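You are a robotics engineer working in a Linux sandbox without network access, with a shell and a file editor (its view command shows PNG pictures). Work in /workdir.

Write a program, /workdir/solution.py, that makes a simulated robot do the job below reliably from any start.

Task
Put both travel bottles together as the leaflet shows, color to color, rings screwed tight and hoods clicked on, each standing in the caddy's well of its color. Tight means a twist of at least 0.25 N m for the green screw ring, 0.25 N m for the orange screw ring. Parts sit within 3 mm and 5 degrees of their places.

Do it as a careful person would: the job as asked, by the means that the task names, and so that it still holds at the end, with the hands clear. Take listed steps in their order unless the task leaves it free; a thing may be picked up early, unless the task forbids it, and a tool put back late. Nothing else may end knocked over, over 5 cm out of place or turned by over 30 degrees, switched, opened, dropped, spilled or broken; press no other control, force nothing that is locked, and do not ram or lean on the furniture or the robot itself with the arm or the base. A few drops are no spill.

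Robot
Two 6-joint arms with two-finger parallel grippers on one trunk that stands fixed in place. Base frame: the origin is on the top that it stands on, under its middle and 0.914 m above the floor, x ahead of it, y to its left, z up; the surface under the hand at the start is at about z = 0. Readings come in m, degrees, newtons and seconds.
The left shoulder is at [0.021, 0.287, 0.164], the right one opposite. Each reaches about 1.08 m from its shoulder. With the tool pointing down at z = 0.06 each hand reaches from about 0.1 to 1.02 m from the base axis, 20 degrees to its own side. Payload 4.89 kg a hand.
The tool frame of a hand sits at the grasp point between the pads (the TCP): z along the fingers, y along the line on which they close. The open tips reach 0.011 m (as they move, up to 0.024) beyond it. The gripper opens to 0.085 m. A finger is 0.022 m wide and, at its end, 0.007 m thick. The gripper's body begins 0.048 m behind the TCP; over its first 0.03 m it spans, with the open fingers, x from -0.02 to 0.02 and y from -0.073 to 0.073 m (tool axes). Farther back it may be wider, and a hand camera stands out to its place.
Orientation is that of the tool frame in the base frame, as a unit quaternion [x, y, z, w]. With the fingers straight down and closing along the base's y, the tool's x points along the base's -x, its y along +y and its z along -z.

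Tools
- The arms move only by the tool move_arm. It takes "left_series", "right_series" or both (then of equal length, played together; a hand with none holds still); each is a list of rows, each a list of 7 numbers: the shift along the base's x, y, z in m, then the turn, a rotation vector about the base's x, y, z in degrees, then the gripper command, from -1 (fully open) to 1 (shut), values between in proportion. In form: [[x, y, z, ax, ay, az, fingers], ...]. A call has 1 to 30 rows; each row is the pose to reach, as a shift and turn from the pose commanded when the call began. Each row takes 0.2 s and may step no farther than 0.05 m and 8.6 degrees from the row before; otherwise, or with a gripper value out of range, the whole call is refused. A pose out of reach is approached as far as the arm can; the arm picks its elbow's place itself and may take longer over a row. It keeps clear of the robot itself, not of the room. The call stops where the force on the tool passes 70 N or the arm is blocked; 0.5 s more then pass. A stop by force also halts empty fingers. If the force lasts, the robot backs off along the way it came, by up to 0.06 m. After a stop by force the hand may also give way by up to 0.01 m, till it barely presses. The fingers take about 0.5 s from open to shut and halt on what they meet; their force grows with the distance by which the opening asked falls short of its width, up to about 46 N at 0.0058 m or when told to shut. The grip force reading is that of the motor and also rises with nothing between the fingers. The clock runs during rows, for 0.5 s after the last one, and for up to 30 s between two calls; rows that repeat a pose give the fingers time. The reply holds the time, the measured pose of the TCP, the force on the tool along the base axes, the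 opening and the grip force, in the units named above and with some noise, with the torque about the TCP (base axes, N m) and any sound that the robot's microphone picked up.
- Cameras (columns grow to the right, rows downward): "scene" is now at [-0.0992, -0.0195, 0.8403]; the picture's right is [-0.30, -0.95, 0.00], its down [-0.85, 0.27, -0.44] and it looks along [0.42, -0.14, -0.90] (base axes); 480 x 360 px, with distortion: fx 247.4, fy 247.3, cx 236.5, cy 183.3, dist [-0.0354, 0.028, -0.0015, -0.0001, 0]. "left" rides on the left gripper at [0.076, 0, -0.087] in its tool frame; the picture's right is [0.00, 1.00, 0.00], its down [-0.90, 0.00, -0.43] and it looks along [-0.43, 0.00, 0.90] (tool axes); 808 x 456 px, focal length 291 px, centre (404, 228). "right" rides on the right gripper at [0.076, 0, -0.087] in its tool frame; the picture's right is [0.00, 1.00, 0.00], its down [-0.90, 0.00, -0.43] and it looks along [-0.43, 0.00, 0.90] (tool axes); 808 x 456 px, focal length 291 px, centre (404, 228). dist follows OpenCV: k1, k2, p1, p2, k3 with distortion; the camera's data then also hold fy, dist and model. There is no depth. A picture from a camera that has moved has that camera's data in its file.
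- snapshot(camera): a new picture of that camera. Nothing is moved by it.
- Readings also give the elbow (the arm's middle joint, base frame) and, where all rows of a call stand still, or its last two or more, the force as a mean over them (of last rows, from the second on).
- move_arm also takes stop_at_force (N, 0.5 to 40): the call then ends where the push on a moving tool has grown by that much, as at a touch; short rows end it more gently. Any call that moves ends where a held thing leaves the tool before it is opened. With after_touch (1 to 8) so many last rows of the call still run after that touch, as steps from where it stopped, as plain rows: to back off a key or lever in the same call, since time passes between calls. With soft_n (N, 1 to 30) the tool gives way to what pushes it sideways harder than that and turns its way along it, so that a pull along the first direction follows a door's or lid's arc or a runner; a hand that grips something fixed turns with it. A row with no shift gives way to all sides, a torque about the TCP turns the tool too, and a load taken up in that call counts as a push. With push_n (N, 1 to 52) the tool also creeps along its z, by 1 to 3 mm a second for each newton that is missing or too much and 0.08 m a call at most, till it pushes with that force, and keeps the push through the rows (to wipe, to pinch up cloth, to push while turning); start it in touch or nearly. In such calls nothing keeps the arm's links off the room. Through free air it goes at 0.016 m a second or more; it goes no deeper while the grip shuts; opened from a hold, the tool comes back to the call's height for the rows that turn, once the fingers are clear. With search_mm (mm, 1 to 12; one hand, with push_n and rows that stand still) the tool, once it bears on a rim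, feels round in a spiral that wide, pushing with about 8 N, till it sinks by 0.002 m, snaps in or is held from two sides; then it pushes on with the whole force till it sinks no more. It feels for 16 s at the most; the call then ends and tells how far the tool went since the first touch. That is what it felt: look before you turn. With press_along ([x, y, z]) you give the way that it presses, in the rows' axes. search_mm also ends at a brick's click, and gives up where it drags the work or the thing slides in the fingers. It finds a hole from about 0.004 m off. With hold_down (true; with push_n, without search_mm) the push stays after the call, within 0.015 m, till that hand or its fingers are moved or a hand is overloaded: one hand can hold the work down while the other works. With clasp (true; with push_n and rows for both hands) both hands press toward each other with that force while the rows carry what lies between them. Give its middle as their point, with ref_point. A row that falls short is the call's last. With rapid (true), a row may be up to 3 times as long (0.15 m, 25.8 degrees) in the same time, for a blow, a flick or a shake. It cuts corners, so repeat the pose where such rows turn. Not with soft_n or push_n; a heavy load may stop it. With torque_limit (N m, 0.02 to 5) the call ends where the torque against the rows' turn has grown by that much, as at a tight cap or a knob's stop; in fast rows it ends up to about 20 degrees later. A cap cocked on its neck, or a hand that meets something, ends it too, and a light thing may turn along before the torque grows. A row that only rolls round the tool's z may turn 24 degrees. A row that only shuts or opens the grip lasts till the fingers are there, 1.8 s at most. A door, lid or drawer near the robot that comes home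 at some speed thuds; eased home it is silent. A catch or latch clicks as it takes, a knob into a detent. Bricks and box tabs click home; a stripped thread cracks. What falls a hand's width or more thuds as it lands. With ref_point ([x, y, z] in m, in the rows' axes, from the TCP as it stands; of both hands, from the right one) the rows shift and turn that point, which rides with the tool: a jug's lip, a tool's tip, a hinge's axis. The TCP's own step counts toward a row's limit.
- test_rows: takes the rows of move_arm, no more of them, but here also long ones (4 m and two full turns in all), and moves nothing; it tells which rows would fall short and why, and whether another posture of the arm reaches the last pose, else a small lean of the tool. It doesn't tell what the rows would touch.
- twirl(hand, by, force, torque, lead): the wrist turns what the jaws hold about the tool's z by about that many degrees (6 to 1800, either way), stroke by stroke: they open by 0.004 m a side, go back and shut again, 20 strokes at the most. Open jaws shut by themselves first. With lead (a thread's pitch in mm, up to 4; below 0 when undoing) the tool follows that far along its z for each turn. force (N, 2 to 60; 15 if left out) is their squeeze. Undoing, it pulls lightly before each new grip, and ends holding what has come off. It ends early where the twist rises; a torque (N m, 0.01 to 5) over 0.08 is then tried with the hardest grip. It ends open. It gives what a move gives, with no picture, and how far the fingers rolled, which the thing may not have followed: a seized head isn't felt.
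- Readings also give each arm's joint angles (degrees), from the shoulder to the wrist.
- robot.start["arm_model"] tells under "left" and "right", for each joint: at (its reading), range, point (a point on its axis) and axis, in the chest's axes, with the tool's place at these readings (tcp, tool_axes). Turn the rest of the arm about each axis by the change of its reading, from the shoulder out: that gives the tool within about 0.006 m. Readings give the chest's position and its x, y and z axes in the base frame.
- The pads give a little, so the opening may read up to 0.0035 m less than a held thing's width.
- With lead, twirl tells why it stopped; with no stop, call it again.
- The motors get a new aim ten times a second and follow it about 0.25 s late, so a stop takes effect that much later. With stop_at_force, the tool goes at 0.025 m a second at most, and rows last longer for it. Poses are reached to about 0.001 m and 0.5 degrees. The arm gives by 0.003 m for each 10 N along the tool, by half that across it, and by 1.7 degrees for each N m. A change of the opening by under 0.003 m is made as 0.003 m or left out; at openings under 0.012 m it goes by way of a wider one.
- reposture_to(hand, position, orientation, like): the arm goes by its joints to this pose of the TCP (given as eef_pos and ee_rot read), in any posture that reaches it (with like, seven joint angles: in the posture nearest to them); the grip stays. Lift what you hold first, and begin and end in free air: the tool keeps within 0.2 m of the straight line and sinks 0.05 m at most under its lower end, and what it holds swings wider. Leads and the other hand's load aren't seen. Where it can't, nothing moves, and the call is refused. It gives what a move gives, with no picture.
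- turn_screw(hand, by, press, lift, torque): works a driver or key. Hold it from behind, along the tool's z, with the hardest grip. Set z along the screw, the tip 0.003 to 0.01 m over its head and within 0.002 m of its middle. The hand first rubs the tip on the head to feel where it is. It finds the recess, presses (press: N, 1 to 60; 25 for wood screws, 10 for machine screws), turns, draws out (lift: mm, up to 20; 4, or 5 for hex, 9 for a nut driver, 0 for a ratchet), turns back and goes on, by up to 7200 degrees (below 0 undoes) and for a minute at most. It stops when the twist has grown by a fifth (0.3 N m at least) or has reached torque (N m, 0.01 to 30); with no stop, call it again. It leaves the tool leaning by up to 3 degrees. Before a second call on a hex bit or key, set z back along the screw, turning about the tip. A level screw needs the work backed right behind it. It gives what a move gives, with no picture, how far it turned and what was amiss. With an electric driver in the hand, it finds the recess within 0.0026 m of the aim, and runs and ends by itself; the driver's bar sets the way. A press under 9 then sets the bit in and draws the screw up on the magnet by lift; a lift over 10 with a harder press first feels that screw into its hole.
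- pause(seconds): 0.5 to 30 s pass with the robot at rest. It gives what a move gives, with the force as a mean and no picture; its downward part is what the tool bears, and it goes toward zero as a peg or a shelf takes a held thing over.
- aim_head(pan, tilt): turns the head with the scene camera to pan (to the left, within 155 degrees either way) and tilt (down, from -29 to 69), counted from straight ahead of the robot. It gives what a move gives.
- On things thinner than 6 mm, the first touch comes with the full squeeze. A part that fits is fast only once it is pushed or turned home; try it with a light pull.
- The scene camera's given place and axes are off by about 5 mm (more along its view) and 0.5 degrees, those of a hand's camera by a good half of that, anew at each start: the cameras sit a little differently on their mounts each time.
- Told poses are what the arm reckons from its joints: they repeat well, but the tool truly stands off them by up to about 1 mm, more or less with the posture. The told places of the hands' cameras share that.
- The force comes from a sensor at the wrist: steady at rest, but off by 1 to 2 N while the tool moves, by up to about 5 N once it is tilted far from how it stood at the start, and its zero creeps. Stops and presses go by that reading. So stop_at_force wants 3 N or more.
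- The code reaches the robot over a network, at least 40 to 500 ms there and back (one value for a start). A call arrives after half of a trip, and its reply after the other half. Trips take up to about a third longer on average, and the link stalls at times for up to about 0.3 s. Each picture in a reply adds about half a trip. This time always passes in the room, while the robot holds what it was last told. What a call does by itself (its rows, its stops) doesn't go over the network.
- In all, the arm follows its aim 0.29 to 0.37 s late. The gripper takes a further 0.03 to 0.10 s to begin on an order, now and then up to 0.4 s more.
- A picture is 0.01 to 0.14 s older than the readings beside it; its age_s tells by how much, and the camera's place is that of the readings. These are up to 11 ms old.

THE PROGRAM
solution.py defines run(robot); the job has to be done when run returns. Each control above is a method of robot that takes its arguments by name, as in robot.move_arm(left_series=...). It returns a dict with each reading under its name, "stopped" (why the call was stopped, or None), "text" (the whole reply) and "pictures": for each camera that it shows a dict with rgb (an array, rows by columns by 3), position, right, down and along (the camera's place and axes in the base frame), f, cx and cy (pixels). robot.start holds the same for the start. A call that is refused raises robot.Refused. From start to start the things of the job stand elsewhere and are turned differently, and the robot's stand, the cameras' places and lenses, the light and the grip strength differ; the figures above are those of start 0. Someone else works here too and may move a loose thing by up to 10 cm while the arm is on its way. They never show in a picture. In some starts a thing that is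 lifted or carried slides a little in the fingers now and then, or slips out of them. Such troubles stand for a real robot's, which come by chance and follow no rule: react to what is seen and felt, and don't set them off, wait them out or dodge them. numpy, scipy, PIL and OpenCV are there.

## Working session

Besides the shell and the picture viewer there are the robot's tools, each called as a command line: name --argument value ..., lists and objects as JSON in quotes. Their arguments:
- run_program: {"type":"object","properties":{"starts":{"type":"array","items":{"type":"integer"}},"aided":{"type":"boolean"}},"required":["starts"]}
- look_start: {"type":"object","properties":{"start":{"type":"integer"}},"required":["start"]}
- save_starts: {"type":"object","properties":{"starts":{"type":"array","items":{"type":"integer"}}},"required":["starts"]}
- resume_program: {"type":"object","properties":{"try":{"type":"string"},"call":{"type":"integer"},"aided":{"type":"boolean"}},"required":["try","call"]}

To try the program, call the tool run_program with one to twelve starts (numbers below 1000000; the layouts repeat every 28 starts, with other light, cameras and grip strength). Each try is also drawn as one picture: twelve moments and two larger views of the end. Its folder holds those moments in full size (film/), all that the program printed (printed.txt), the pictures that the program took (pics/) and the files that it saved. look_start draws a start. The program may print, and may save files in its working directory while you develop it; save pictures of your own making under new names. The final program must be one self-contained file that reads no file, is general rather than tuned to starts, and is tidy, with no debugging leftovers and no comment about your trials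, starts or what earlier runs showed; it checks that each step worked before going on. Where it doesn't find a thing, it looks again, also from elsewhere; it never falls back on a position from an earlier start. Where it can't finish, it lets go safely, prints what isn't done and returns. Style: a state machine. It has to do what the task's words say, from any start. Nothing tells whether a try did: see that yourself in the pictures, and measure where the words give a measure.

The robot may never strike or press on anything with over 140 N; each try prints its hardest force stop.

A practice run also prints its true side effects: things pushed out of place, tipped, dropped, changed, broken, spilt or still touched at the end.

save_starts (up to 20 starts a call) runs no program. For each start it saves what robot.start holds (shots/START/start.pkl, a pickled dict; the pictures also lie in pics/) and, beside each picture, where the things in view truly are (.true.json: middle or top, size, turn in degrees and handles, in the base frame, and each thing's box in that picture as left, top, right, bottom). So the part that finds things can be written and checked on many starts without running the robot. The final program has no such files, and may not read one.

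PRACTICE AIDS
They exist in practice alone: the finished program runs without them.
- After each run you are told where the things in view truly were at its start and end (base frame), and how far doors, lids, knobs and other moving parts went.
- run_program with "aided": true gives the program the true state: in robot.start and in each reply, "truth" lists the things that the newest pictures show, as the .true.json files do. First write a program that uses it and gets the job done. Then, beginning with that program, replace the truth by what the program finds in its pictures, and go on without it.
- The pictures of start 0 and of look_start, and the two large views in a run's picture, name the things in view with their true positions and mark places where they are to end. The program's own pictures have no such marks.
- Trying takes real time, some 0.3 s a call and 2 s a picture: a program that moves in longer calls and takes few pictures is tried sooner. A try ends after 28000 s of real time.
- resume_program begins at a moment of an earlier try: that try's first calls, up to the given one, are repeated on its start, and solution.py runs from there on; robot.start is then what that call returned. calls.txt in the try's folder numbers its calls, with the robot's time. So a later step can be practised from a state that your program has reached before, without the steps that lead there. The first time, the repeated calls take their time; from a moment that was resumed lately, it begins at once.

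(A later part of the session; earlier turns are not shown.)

View /workdir/tmp/m0.png

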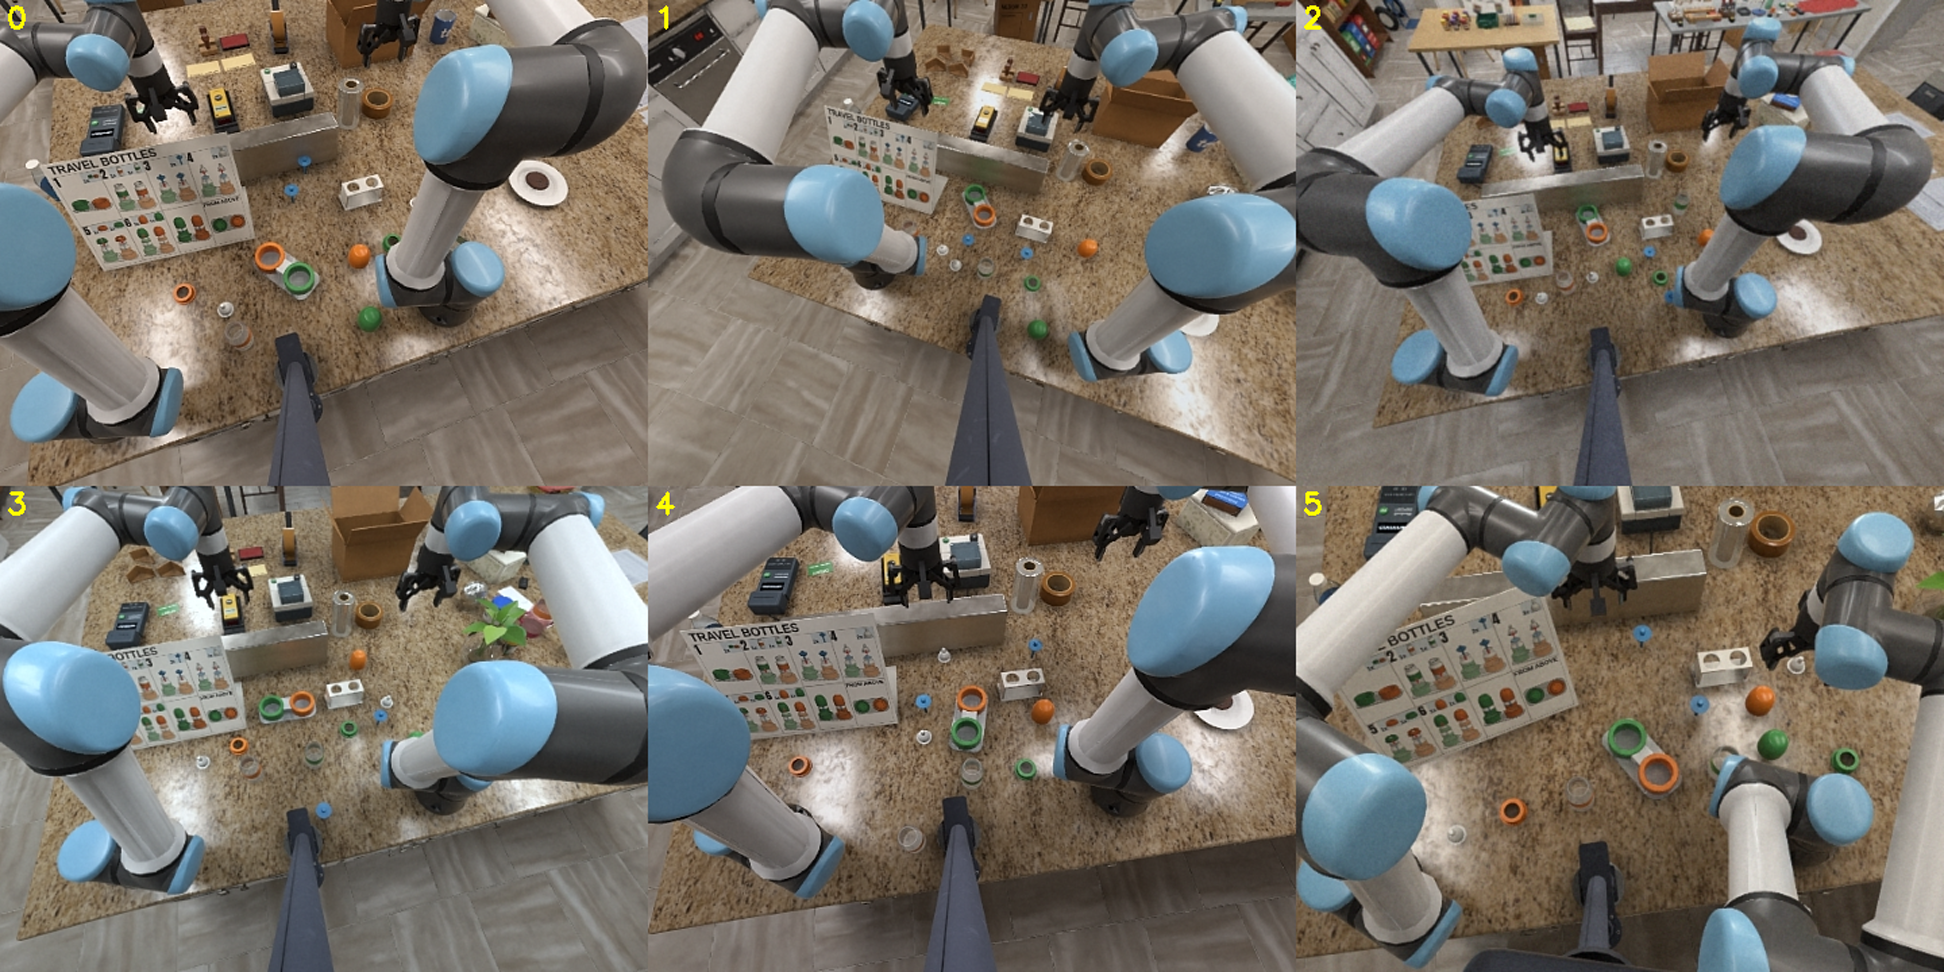

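View /workdir/tmp/m6.png

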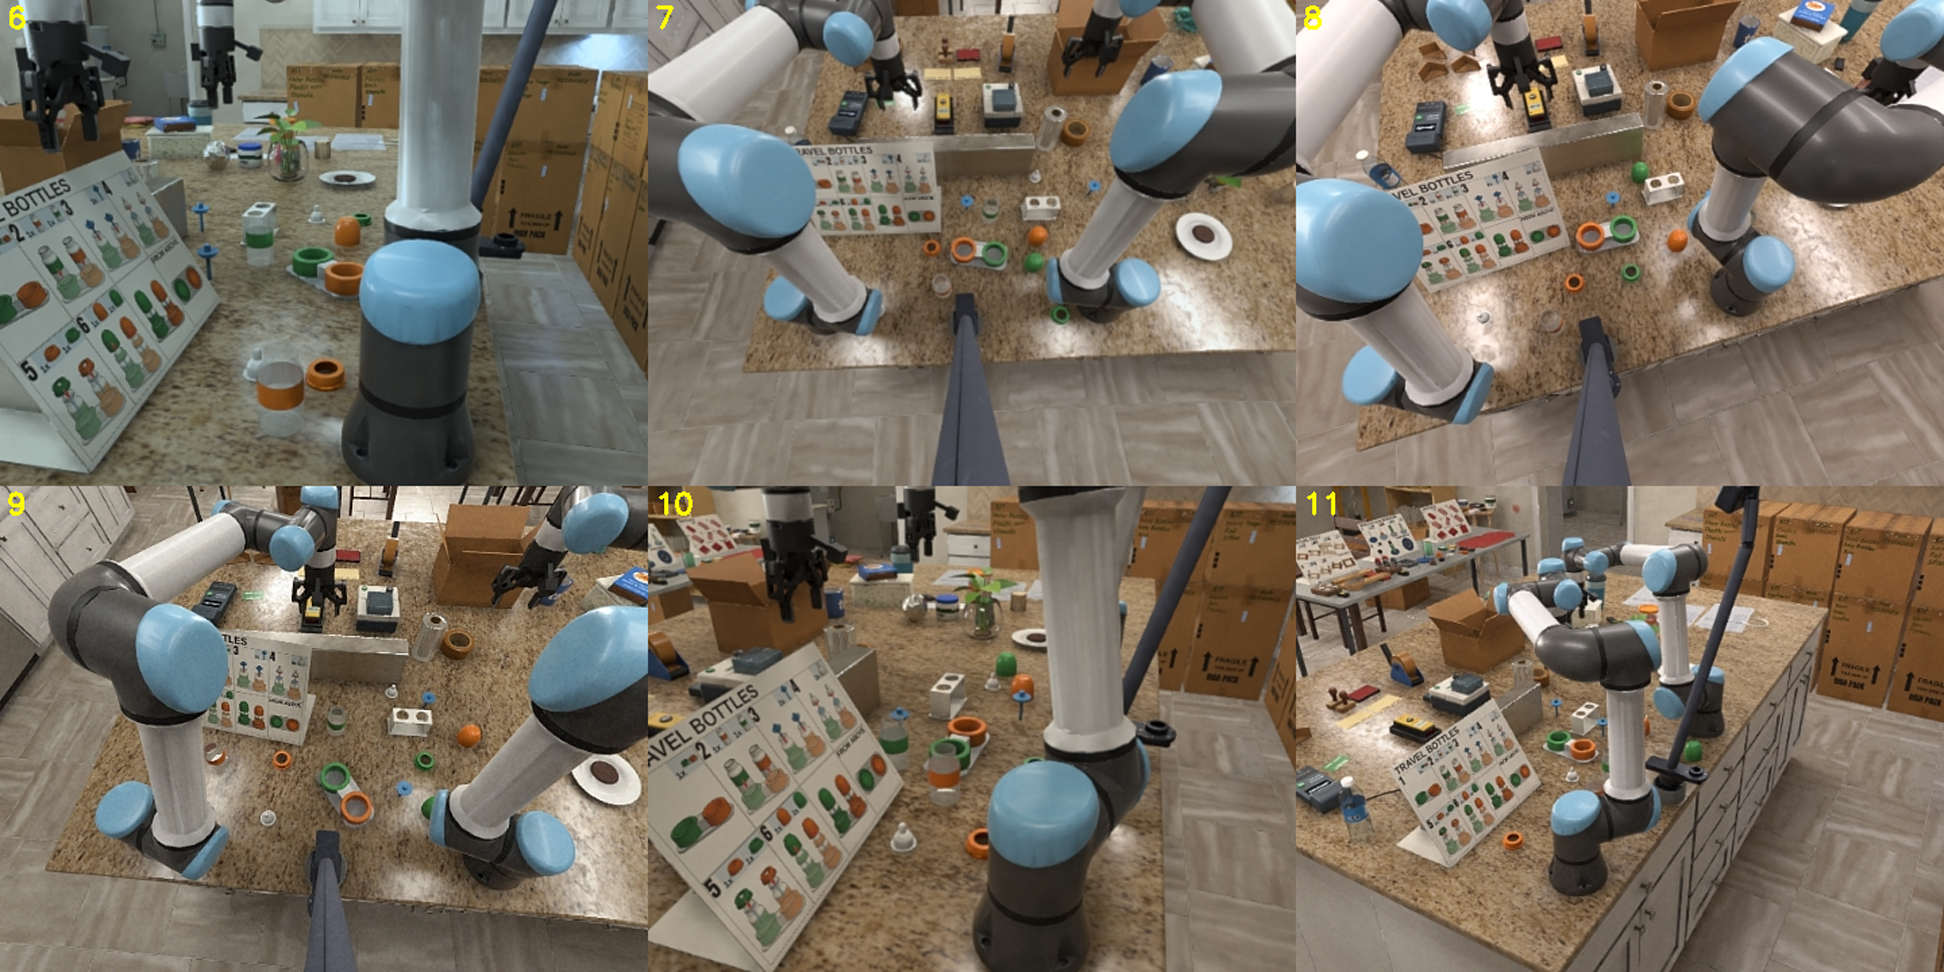

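```bash
cd /workdir; python3 -c "
import cv2,numpy as np,pickle
ims=[cv2.imread(f'shots/{i}/pics/000_scene.png') for i in range(12,28)]
for i,im in enumerate(ims): cv2.putText(im,str(12+i),(5,20),0,0.7,(0,255,255),2)
m=np.vstack([np.hstack(ims[k:k+4]) for k in range(0,16,4)])
cv2.imwrite('tmp/m12.png',m)
for i in range(28):
    s=pickle.load(open(f'shots/{i}/start.pkl','rb'))
    p=s['pictures']['scene']
    print(i,p['position'],p['along'],p['f'],s.get('head pan, tilt'),s['left_eef_pos'],s['right_eef_pos'],s['arm_model']['left']['point'][0],s['arm_model']['right']['point'][0],s['chest position'], s['pictures']['left']['f'], s['pictures']['right']['f'])
"
```

```text
0 [-0.0992 -0.0195  0.8403] [ 0.4224 -0.1353 -0.8963] 247.4 [-17.8, 63.7] [0.6022, 0.1224, 0.2669] [0.6088, -0.4204, 0.3168] [0.06, 0.42, 0.0] [0.06, -0.42, 0.0] [-0.0001, -0.0001, 0.1639] 291.2 291.2
1 [-0.1029  0.0189  0.8371] [ 0.3775  0.1254 -0.9175] 184.9 [18.4, 66.6] [0.4623, 0.3846, 0.3529] [0.5596, -0.0424, 0.331] [0.06, 0.42, 0.0] [0.06, -0.42, 0.0] [0.0001, -0.0001, 0.1639] 291.2 291.2
2 [-0.0932 -0.0125  0.844 ] [ 0.4855 -0.0897 -0.8696] 186.9 [-10.5, 60.4] [0.6255, 0.0886, 0.263] [0.5805, -0.4919, 0.3011] [0.06, 0.42, 0.0] [0.06, -0.42, 0.0] [-0.0, -0.0, 0.164] 291.2 291.2
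3 [-0.0968 -0.0138  0.8409] [ 0.4427 -0.0961 -0.8915] 215.6 [-12.3, 63.1] [0.6162, 0.0702, 0.2979] [0.4673, -0.4129, 0.3249] [0.06, 0.42, 0.0] [0.06, -0.42, 0.0] [-0.0002, 0.0001, 0.1641] 291.2 291.2
4 [-0.1002 -0.008   0.8372] [ 0.3962 -0.0525 -0.9167] 246.7 [-7.6, 66.4] [0.4744, 0.0022, 0.2833] [0.547, -0.4539, 0.2922] [0.06, 0.42, 0.0] [0.06, -0.42, 0.0] [0.0001, 0.0, 0.1639] 291.2 291.2
5 [-0.0764 -0.0327  1.0748] [ 0.3394 -0.0413 -0.9397] 392.8 None [0.4711, -0.0577, 0.2805] [0.2925, -0.3735, 0.3121] [0.06, 0.42, 0.0] [0.06, -0.42, 0.0] [0.0001, -0.0, 0.1641] 291.2 291.2
6 [0.0614 0.9414 0.4473] [ 0.186  -0.9135 -0.3619] 412.6 None [0.5479, 0.2475, 0.3063] [0.5107, -0.2321, 0.3045] [0.06, 0.42, 0.0] [0.06, -0.42, 0.0] [0.0, 0.0001, 0.164] 291.2 291.2
7 [-0.1014 -0.002   0.8359] [ 0.3788 -0.0125 -0.9254] 198.0 [-1.9, 67.7] [0.5859, 0.1702, 0.2877] [0.6574, -0.3664, 0.3205] [0.06, 0.42, 0.0] [0.06, -0.42, 0.0] [0.0001, -0.0001, 0.1639] 291.2 291.2
8 [-0.1    -0.0171  0.839 ] [ 0.4093 -0.1163 -0.905 ] 229.2 [-15.9, 64.8] [0.5608, 0.0086, 0.3368] [0.3244, -0.7456, 0.2991] [0.06, 0.42, 0.0] [0.06, -0.42, 0.0] [0.0, 0.0, 0.1641] 291.2 291.2
9 [-0.0917  0.0051  0.8446] [ 0.4995  0.0378 -0.8655] 232.3 [4.3, 59.9] [0.6363, 0.066, 0.2502] [0.6333, -0.4344, 0.3152] [0.06, 0.42, 0.0] [0.06, -0.42, 0.0] [-0.0, -0.0001, 0.164] 291.2 291.2
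10 [0.0052 0.8795 0.5589] [ 0.2633 -0.8282 -0.4947] 381.6 None [0.5522, 0.1014, 0.3005] [0.5114, -0.3655, 0.3186] [0.06, 0.42, 0.0] [0.06, -0.42, 0.0] [0.0, -0.0, 0.164] 291.2 291.2
11 [-0.5921  1.3973  1.1294] [ 0.4122 -0.7483 -0.5197] 461.9 None [0.3887, -0.0077, 0.3547] [0.6257, -0.4872, 0.2789] [0.06, 0.42, 0.0] [0.06, -0.42, 0.0] [-0.0001, 0.0, 0.164] 291.2 291.2
12 [-0.1003 -0.0145  0.8382] [ 0.402  -0.098  -0.9104] 195.1 [-13.7, 65.6] [0.6209, 0.37, 0.2834] [0.5404, -0.1507, 0.3418] [0.06, 0.42, 0.0] [0.06, -0.42, 0.0] [-0.0, -0.0001, 0.164] 291.2 291.2
13 [0.0359 0.8605 0.7322] [ 0.2942 -0.6633 -0.6881] 434.5 None [0.6129, 0.318, 0.2616] [0.5446, -0.1356, 0.3375] [0.06, 0.42, 0.0] [0.06, -0.42, 0.0] [0.0, 0.0001, 0.1639] 291.2 291.2
14 [0.047  0.8468 0.6673] [ 0.2205 -0.7862 -0.5773] 404.3 None [0.5563, 0.0735, 0.3121] [0.5568, -0.4374, 0.2521] [0.06, 0.42, 0.0] [0.06, -0.42, 0.0] [0.0, 0.0, 0.164] 291.2 291.2
15 [-0.7295 -0.8191  0.8479] [ 0.7019  0.4872 -0.5196] 461.9 None [0.5487, 0.1183, 0.3427] [0.5826, -0.424, 0.2476] [0.06, 0.42, 0.0] [0.06, -0.42, 0.0] [-0.0, 0.0001, 0.164] 291.2 291.2
16 [-0.2797  0.9556  1.0198] [ 0.4826 -0.5914 -0.646 ] 461.9 None [0.6057, 0.2609, 0.3012] [0.5305, -0.182, 0.2585] [0.06, 0.42, 0.0] [0.06, -0.42, 0.0] [-0.0001, -0.0001, 0.1639] 291.2 291.2
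17 [-0.0963  0.0072  0.8404] [ 0.4433  0.0496 -0.895 ] 195.8 [6.4, 63.5] [0.5725, 0.4634, 0.3293] [0.561, -0.0067, 0.2457] [0.06, 0.42, 0.0] [0.06, -0.42, 0.0] [-0.0001, -0.0, 0.1639] 291.2 291.2
18 [-0.2619  0.7838  0.7343] [ 0.4671 -0.6653 -0.5824] 383.7 None [0.593, 0.1974, 0.2755] [0.665, -0.4512, 0.2808] [0.06, 0.42, 0.0] [0.06, -0.42, 0.0] [-0.0, 0.0002, 0.164] 291.2 291.2
19 [-0.1003  0.0027  0.8369] [ 0.3933  0.0181 -0.9192] 186.5 [2.6, 66.8] [0.6206, 0.3543, 0.2731] [0.5316, -0.1772, 0.314] [0.06, 0.42, 0.0] [0.06, -0.42, 0.0] [-0.0, 0.0001, 0.1641] 291.2 291.2
20 [-0.0593  0.0569  1.0463] [ 0.3405 -0.0073 -0.9402] 387.7 None [0.5158, 0.2192, 0.3194] [0.5031, -0.3163, 0.2591] [0.06, 0.42, 0.0] [0.06, -0.42, 0.0] [-0.0, -0.0001, 0.1639] 291.2 291.2
21 [-0.1049  0.0201  0.836 ] [ 0.3578  0.1302 -0.9247] 237.9 [20.0, 67.6] [0.3994, 0.5331, 0.3285] [0.4748, 0.0079, 0.2628] [0.06, 0.42, 0.0] [0.06, -0.42, 0.0] [-0.0001, -0.0, 0.1641] 291.2 291.2
22 [-0.1271  0.7285  0.7879] [ 0.4447 -0.603  -0.6623] 334.8 None [0.6718, 0.4279, 0.2817] [0.5566, -0.0709, 0.3336] [0.06, 0.42, 0.0] [0.06, -0.42, 0.0] [-0.0, -0.0001, 0.164] 291.2 291.2
23 [-0.1471  0.0039  1.1382] [ 0.3389  0.0082 -0.9408] 362.1 None [0.5374, 0.1612, 0.2939] [0.5503, -0.4299, 0.3274] [0.06, 0.42, 0.0] [0.06, -0.42, 0.0] [0.0, -0.0, 0.1641] 291.2 291.2
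24 [-0.0876 -0.0524  1.1579] [ 0.3401  0.0381 -0.9396] 382.5 None [0.5505, 0.1095, 0.2881] [0.6364, -0.4413, 0.2689] [0.06, 0.42, 0.0] [0.06, -0.42, 0.0] [0.0001, -0.0, 0.164] 291.2 291.2
25 [-0.3534  0.7834  1.2371] [ 0.4025 -0.4704 -0.7853] 461.7 None [0.6371, 0.2434, 0.2592] [0.6044, -0.183, 0.2689] [0.06, 0.42, 0.0] [0.06, -0.42, 0.0] [-0.0, 0.0, 0.164] 291.2 291.2
26 [-0.0989  0.0038  0.838 ] [ 0.4097  0.0253 -0.9119] 214.3 [3.5, 65.8] [0.5548, 0.0838, 0.3461] [0.6535, -0.2819, 0.2719] [0.06, 0.42, 0.0] [0.06, -0.42, 0.0] [-0.0, -0.0001, 0.1641] 291.2 291.2
27 [0.0071 0.7824 0.5261] [ 0.4123 -0.7867 -0.4594] 442.3 None [0.5251, 0.1979, 0.284] [0.4219, -0.2185, 0.2802] [0.06, 0.42, 0.0] [0.06, -0.42, 0.0] [0.0001, -0.0001, 0.1639] 291.2 291.2
```

View /workdir/tmp/m12.png

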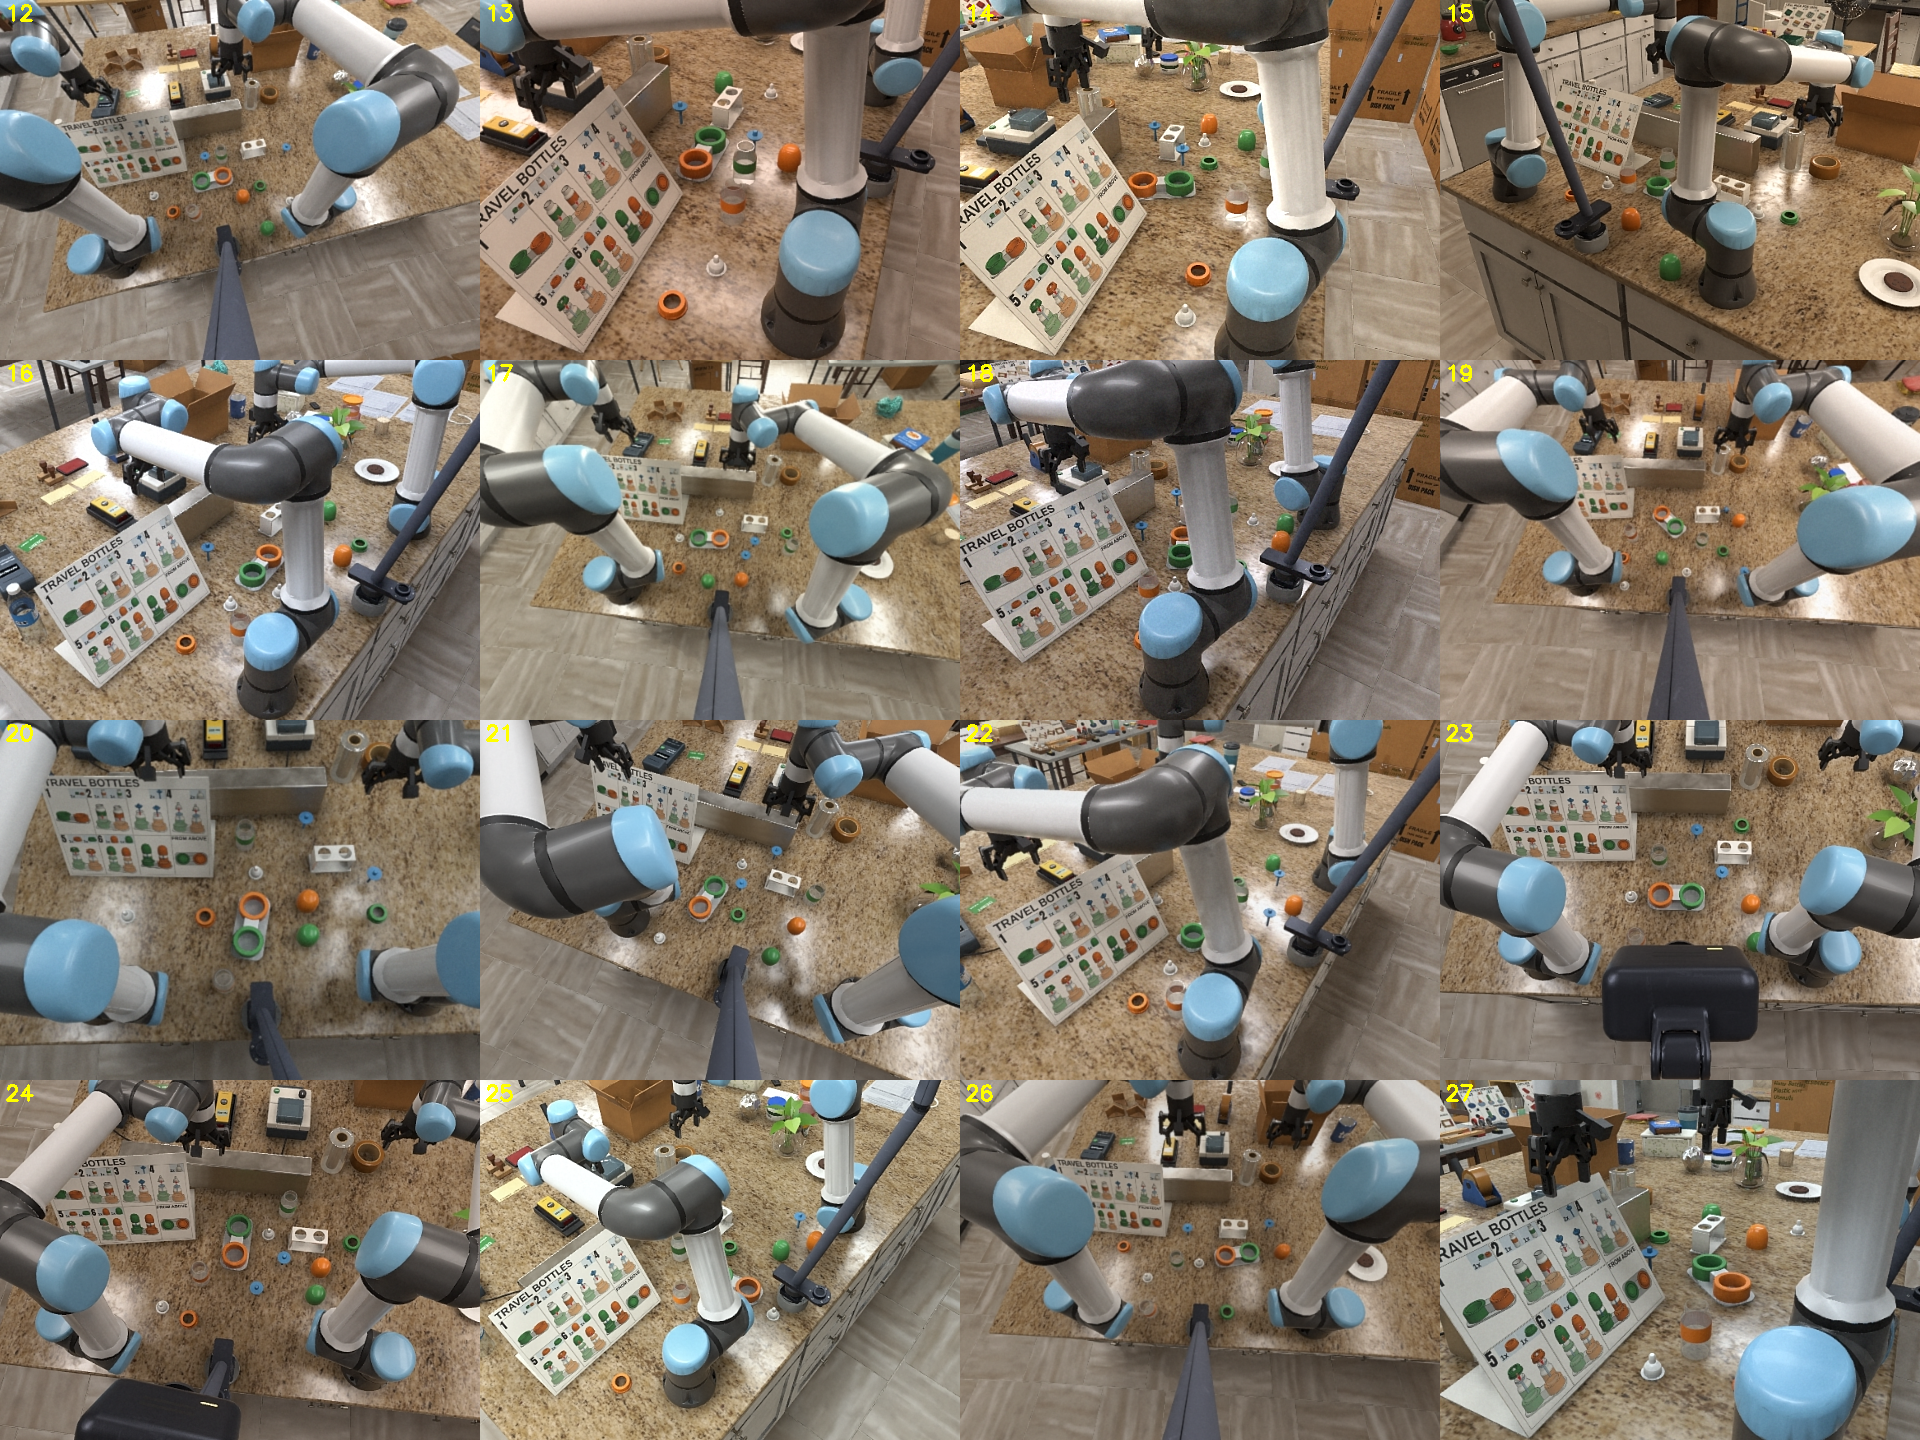

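```bash
cd /workdir; cat > solution.py <<'EOF'
import numpy as np, time, os, pickle
from scipy.spatial.transform import Rotation as Rot

def down(yaw, tilt=0):
    # yaw 0: camera on the -x side; tilt: fingers lean toward the yaw direction
    return Rot.from_euler('z', yaw, degrees=True) * Rot.from_euler('y', -tilt, degrees=True) * Rot.from_quat([0,1,0,0])

class A:
    def __init__(s, robot): s.r=robot; s.last=robot.start
    def rows(s, h, p, R, g):
        p0=np.array(s.last[h+'_eef_pos']); R0=Rot.from_quat(s.last[h+'_ee_rot'])
        d=np.array(p)-p0; rv=np.degrees((R*R0.inv()).as_rotvec())
        n=int(max(np.linalg.norm(d)/0.04, np.linalg.norm(rv)/8, 1))+1
        return [[*(d*k/n), *(rv*k/n), g] for k in range(1,n+1)]
    def go(s,h,p,R,g=-1,**kw):
        rows=[[float(x) for x in r] for r in s.rows(h,p,R,g)]
        t=time.time()
        s.last=s.r.move_arm(**{h+'_series':rows},**kw)
        print('go',h,p,'->',s.last[h+'_eef_pos'],s.last['stopped'],list(s.last['pictures']),'dt',round(time.time()-t,2),'clock',s.last['clock'])
        return s.last

def run(robot):
    print(os.getcwd(), [m for m in dir(robot) if not m.startswith('_')])
    print(robot.start.keys())
    a=A(robot)
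    r=a.go('right',[0.35,-0.25,0.33],down(0))
    print(r['text']); print(r.keys())
    print(r['truth'])
    t=time.time(); r=robot.snapshot(camera='right'); print(time.time()-t, r['text'], r.keys())
    a.go('left',[0.60,0.22,0.36],down(0))
    a.go('left',[0.36,0.22,0.33],down(0,20))
    a.go('left',[0.33,0.22,0.24],down(0,25))
    r=robot.snapshot(camera='left')
    r=robot.test_rows(right_series=[[-0.18,-0.24,-0.2,0,0,0,-1]]); print(r['text'], r.keys())
    r=robot.test_rows(right_series=[[-0.28,0.04,-0.28,0,0,0,-1]]); print(r['text'])
    r=robot.test_rows(right_series=[[-0.1,-0.1,-0.3,0,0,0,-1]]); print(r['text'])
    r=robot.test_rows(left_series=[[-0.16,-0.71,-0.14,0,0,0,-1]]); print(r['text'])
    r=robot.pause(seconds=0.5); print(r['text'])
    a.go('right',[0.30,-0.06,0.2],down(0))
    a.go('right',[0.29,-0.06,0.1],down(0))
    r=robot.snapshot(camera='right')
EOF
```

```text
(no output)
```

run_program --starts '[0]' --aided true

```text
start 0: the program ran to its end; ended at 12 s after 14 calls; force stops 0; side effects: none; picture: runs/004_start0/film.png
truly, at the start (base frame, m): bottle caddy middle [0.267, -0.042, 0.019], turned 36.0 degrees; green travel bottle middle [0.17, -0.491, 0.053], turned -55.0 degrees; bottle vent middle [0.481, -0.125, 0.036], turned 10.0 degrees; orange travel bottle middle [0.119, 0.106, 0.053], turned 126.0 degrees; bottle vent middle [0.575, -0.192, 0.036], turned -57.0 degrees; bottle teat middle [0.208, 0.133, 0.02], turned 169.0 degrees; green screw ring middle [0.254, -0.354, 0.01], turned 29.0 degrees; green bottle hood middle [0.068, -0.21, 0.028], turned 77.0 degrees; orange screw ring middle [0.282, 0.229, 0.01], turned 67.0 degrees; orange bottle hood middle [0.239, -0.247, 0.028], turned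 81.0 degrees; scanner cradle plug middle [0.68, 0.03, 0.068], turned 90.0 degrees; bottle leaflet middle [0.498, 0.217, 0.133], turned -93.0 degrees; stretch wrap roll middle [0.75, -0.4, 0.075], turned 90.0 degrees; scanner cradle cord middle [0.738, 0.023, 0.011]; label printer plug middle [0.68, -0.21, 0.068], turned 90.0 degrees; packing tape roll middle [0.78, -0.52, 0.024], turned 90.0 degrees
truly, at the end (base frame, m): bottle caddy middle [0.267, -0.042, 0.019], turned 36.0 degrees; green travel bottle middle [0.17, -0.491, 0.053], turned -55.0 degrees; bottle vent middle [0.481, -0.125, 0.036], turned 10.0 degrees; bottle teat middle [0.36, -0.482, 0.02], turned -83.0 degrees; orange travel bottle middle [0.119, 0.106, 0.053], turned 126.0 degrees; bottle vent middle [0.575, -0.192, 0.036], turned -57.0 degrees; bottle teat middle [0.208, 0.133, 0.02], turned 169.0 degrees; green screw ring middle [0.254, -0.354, 0.01], turned 29.0 degrees; green bottle hood middle [0.068, -0.21, 0.028], turned 77.0 degrees; orange screw ring middle [0.282, 0.229, 0.01], turned 67.0 degrees; orange bottle hood middle [0.239, -0.247, 0.028], turned 81.0 degrees; bottle leaflet middle [0.498, 0.217, 0.133], turned -93.0 degrees; drying stand middle [0.43, -0.325, 0.034], turned -90.0 degrees; serving drawer middle [0.157, 0.16, -0.146], slid to 0.0 (shut 0.0, open 0.43); sealed water bottle middle [0.65, 0.49, 0.101], turned 90.0 degrees
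truly, parts that move: serving drawer slides from 0 (shut) to 430 (open) mm: 0 at the start, 0 to 0 on the way, 0 at the end
': [0.752, 0.322, 0.009], 'corners': [[0.69, 0.252, 0.038], [0.699, 0.248, 0.012], [0.818, 0.426, 0.015], [0.818, 0.426, 0.015]], 'top_z': 0.045}, {'name': 'label printer plug', 'centre': [0.68, -0.21, 0.068], 'size': [0.026, 0.045, 0.045], 'yaw': 90.0, 'tilt': 90, 'foot_top_z': [0.045, 0.09]}]
0.6284525394439697 taken dict_keys(['stopped', 'text', 'taken', 'truth', 'pictures'])
go left [0.6, 0.22, 0.36] -> [0.5996, 0.2202, 0.3597] None [] dt 0.98 clock 3.8
go left [0.36, 0.22, 0.33] -> [0.3602, 0.2201, 0.3295] None [] dt 1.32 clock 5.9
go left [0.33, 0.22, 0.24] -> [0.3297, 0.22, 0.2413] None [] dt 0.99 clock 7.2
right hand would fall short: row 1 (row 1: the arm would meet the robot's body; short by 0.145 m and 0.0 degrees; no clear posture reaches the last pose from here) dict_keys(['stopped', 'text', 'right hand would fall short', 'truth', 'pictures'])
right hand would fall short: row 1 (row 1: the arm would meet the robot's body; short by 0.022 m and 0.0 degrees; no clear posture reaches the last pose from here; it does with the tool turned by [-15.0, 0.0, 0.0] degrees about the base axes)
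right hand would fall short: row 1 (row 1: the arm would meet the robot's body; short by 0.058 m and 0.0 degrees; no clear posture reaches the last pose from here; it does with the tool turned by [-11.0, 11.0, 0.0] degrees about the base axes)
left hand would fall short: row 1 (row 1: the arm would meet the other arm; short by 0.278 m and 0.0 degrees; no clear posture reaches the last pose from here)
clock: 8.5
left_eef_pos: [0.3302, 0.2198, 0.2411]
left_ee_rot: [0.001, 0.976, 0.002, 0.217]
left_ft_force: [-0.2, 0.4, 0.3]
left_mean force: [-0.13, 0.42, 0.26]
left_ft_torque: [-0.08, -0.01, 0.02]
left_grip_width: 0.0853
left_gripper_force: 0.1
left_joint angles: [19.4, -35.8, 0.0, 138.9, 126.9, 98.3, 17.6]
left_elbow: [-0.177, 0.496, 0.509]
right_eef_pos: [0.3498, -0.2506, 0.3297]
right_ee_rot: [0.0, 1.0, 0.0, 0.0]
right_ft_force: [0.5, -0.2, 0.1]
right_mean force: [0.47, -0.32, 0.28]
right_ft_torque: [0.04, 0.06, 0.01]
right_grip_width: 0.0853
right_gripper_force: 0.0
right_joint angles: [6.8, -25.6, 0.0, 112.0, 86.4, 90.0, 6.8]
right_elbow: [-0.1229, -0.4351, 0.5472]
chest position: [-0.0001, -0.0001, 0.1639]
chest axes: [[1.0, 0.0, 0.0], [0.0, 1.0, 0.0], [0.0, 0.0, 1.0]]
head pan, tilt: [-17.8, 63.7]
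go right [0.3, -0.06, 0.2] -> [0.2997, -0.0595, 0.1999] None [] dt 1.17 clock 10.4
go right [0.29, -0.06, 0.1] -> [0.2902, -0.0597, 0.1003] None [] dt 0.84 clock 11.7
```

```bash
cd /workdir; ls -R runs/004_start0 | head -50; cut -c1-400 runs/004_start0/printed.txt | head -50; cat runs/004_start0/calls.txt | cut -c1-200
```

```text
runs/004_start0:
calls.txt
film
film.png
pics
printed.txt
solution.py

runs/004_start0/film:
00_0s.png
01_0s.png
02_6s.png
03_6s.png
04_6s.png
05_6s.png
06_12s.png
07_12s.png
08_12s.png
09_12s.png
10_12s.png
11_12s.png

runs/004_start0/pics:
000_left.json
000_left.png
000_right.json
000_right.png
000_scene.json
000_scene.png
002_right.json
002_right.png
007_left.json
007_left.png
016_right.json
016_right.png
/workdir/runs/004_start0 ['Refused', 'start']
dict_keys(['stopped', 'text', 'clock', 'left_eef_pos', 'left_ee_rot', 'left_ft_force', 'left_ft_torque', 'left_grip_width', 'left_gripper_force', 'left_joint angles', 'left_elbow', 'right_eef_pos', 'right_ee_rot', 'right_ft_force', 'right_ft_torque', 'right_grip_width', 'right_gripper_force', 'right_joint angles', 'right_elbow', 'chest position', 'chest axes', 'head pan, tilt', 'truth', 'pictures'
go right [0.35, -0.25, 0.33] -> [0.3495, -0.2496, 0.3296] None [] dt 1.54 clock 2.3
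clock: 2.3
left_eef_pos: [0.6022, 0.1224, 0.2668]
left_ee_rot: [0.0, 1.0, 0.0, -0.001]
left_ft_force: [-0.3, 0.0, -0.2]
left_ft_torque: [0.0, -0.03, -0.01]
left_grip_width: 0.0853
left_gripper_force: 0.1
left_joint angles: [16.2, 16.0, 0.0, 83.3, 99.3, 90.0, 16.2]
left_elbow: [0.1712, 0.381, 0.5729]
right_eef_pos: [0.3495, -0.2496, 0.3296]
right_ee_rot: [0.0, 1.0, -0.001, 0.001]
right_ft_force: [0.5, -0.5, 0.4]
right_ft_torque: [0.09, 0.04, 0.0]
right_grip_width: 0.0853
right_gripper_force: 0.1
right_joint angles: [7.0, -25.6, 0.0, 112.0, 86.6, 90.1, 7.1]
right_elbow: [-0.1232, -0.4362, 0.5472]
right joints allow a turn about the tool's z of: [160.0, -180.0]
chest position: [-0.0001, -0.0001, 0.1639]
chest axes: [[1.0, -0.0001, 0.0], [0.0001, 1.0, 0.0], [0.0, 0.0, 1.0]]
head pan, tilt: [-17.8, 63.7]
dict_keys(['stopped', 'text', 'clock', 'left_eef_pos', 'left_ee_rot', 'left_ft_force', 'left_ft_torque', 'left_grip_width', 'left_gripper_force', 'left_joint angles', 'left_elbow', 'right_eef_pos', 'right_ee_rot', 'right_ft_force', 'right_ft_torque', 'right_grip_width', 'right_gripper_force', 'right_joint angles', 'right_elbow', "right joints allow a turn about the tool's z of", 'chest position', 
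[{'name': 'bottle caddy', 'centre': [0.267, -0.042, 0.019], 'size': [0.19, 0.09, 0.038], 'yaw': 36.0, 'tilt': 0, 'foot_top_z': [0.0, 0.038]}, {'name': 'green travel bottle', 'centre': [0.17, -0.491, 0.053], 'size': [0.055, 0.055, 0.105], 'yaw': -55.0, 'tilt': 0, 'foot_top_z': [0.0, 0.105]}, {'name': 'bottle vent', 'centre': [0.481, -0.125, 0.036], 'size': [0.041, 0.041, 0.073], 'yaw': 10.0, 'tilt'
0.6284525394439697 taken dict_keys(['stopped', 'text', 'taken', 'truth', 'pictures'])
go left [0.6, 0.22, 0.36] -> [0.5996, 0.2202, 0.3597] None [] dt 0.98 clock 3.8
go left [0.36, 0.22, 0.33] -> [0.3602, 0.2201, 0.3295] None [] dt 1.32 clock 5.9
go left [0.33, 0.22, 0.24] -> [0.3297, 0.22, 0.2413] None [] dt 0.99 clock 7.2
right hand would fall short: row 1 (row 1: the arm would meet the robot's body; short by 0.145 m and 0.0 degrees; no clear posture reaches the last pose from here) dict_keys(['stopped', 'text', 'right hand would fall short', 'truth', 'pictures'])
right hand would fall short: row 1 (row 1: the arm would meet the robot's body; short by 0.022 m and 0.0 degrees; no clear posture reaches the last pose from here; it does with the tool turned by [-15.0, 0.0, 0.0] degrees about the base axes)
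right hand would fall short: row 1 (row 1: the arm would meet the robot's body; short by 0.058 m and 0.0 degrees; no clear posture reaches the last pose from here; it does with the tool turned by [-11.0, 11.0, 0.0] degrees about the base axes)
left hand would fall short: row 1 (row 1: the arm would meet the other arm; short by 0.278 m and 0.0 degrees; no clear posture reaches the last pose from here)
clock: 8.5
left_eef_pos: [0.3302, 0.2198, 0.2411]
left_ee_rot: [0.001, 0.976, 0.002, 0.217]
left_ft_force: [-0.2, 0.4, 0.3]
left_mean force: [-0.13, 0.42, 0.26]
left_ft_torque: [-0.08, -0.01, 0.02]
left_grip_width: 0.0853
left_gripper_force: 0.1
left_joint angles: [19.4, -35.8, 0.0, 138.9, 126.9, 98.3, 17.6]
left_elbow: [-0.177, 0.496, 0.509]
right_eef_pos: [0.3498, -0.2506, 0.3297]
right_ee_rot: [0.0, 1.0, 0.0, 0.0]
right_ft_force: [0.5, -0.2, 0.1]
right_mean force: [0.47, -0.32, 0.28]
right_ft_torque: [0.04, 0.06, 0.01]
right_grip_width: 0.0853
1 2.3 s move_arm
2 2.3 s snapshot
3 3.8 s move_arm
4 5.9 s move_arm
5 7.2 s move_arm
6 7.2 s snapshot
7 7.3 s test_rows
8 7.4 s test_rows
9 7.4 s test_rows
10 7.5 s test_rows
11 8.5 s pause
12 10.4 s move_arm
13 11.7 s move_arm
14 11.7 s snapshot
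```

View /workdir/runs/004_start0/film.png

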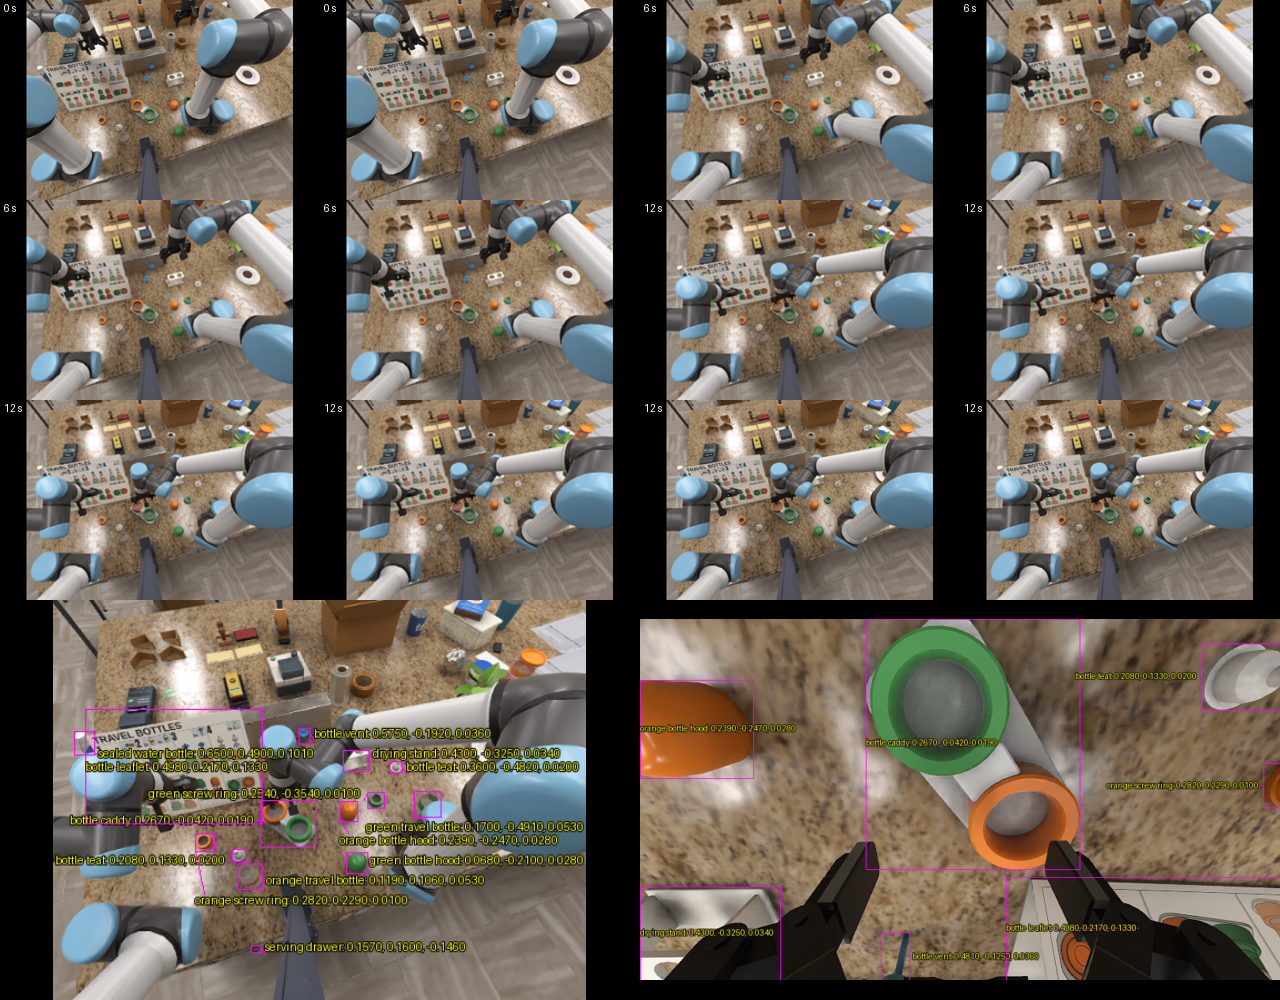

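```bash
cd /workdir; python3 -c "
import cv2
im=cv2.imread('runs/004_start0/pics/007_left.png')[::-1,::-1]
cv2.imwrite('tmp/a.png',cv2.resize(im[100:,80:730],None,fx=2.6,fy=2.6,interpolation=cv2.INTER_CUBIC))
"
```

```text
(no output)
```

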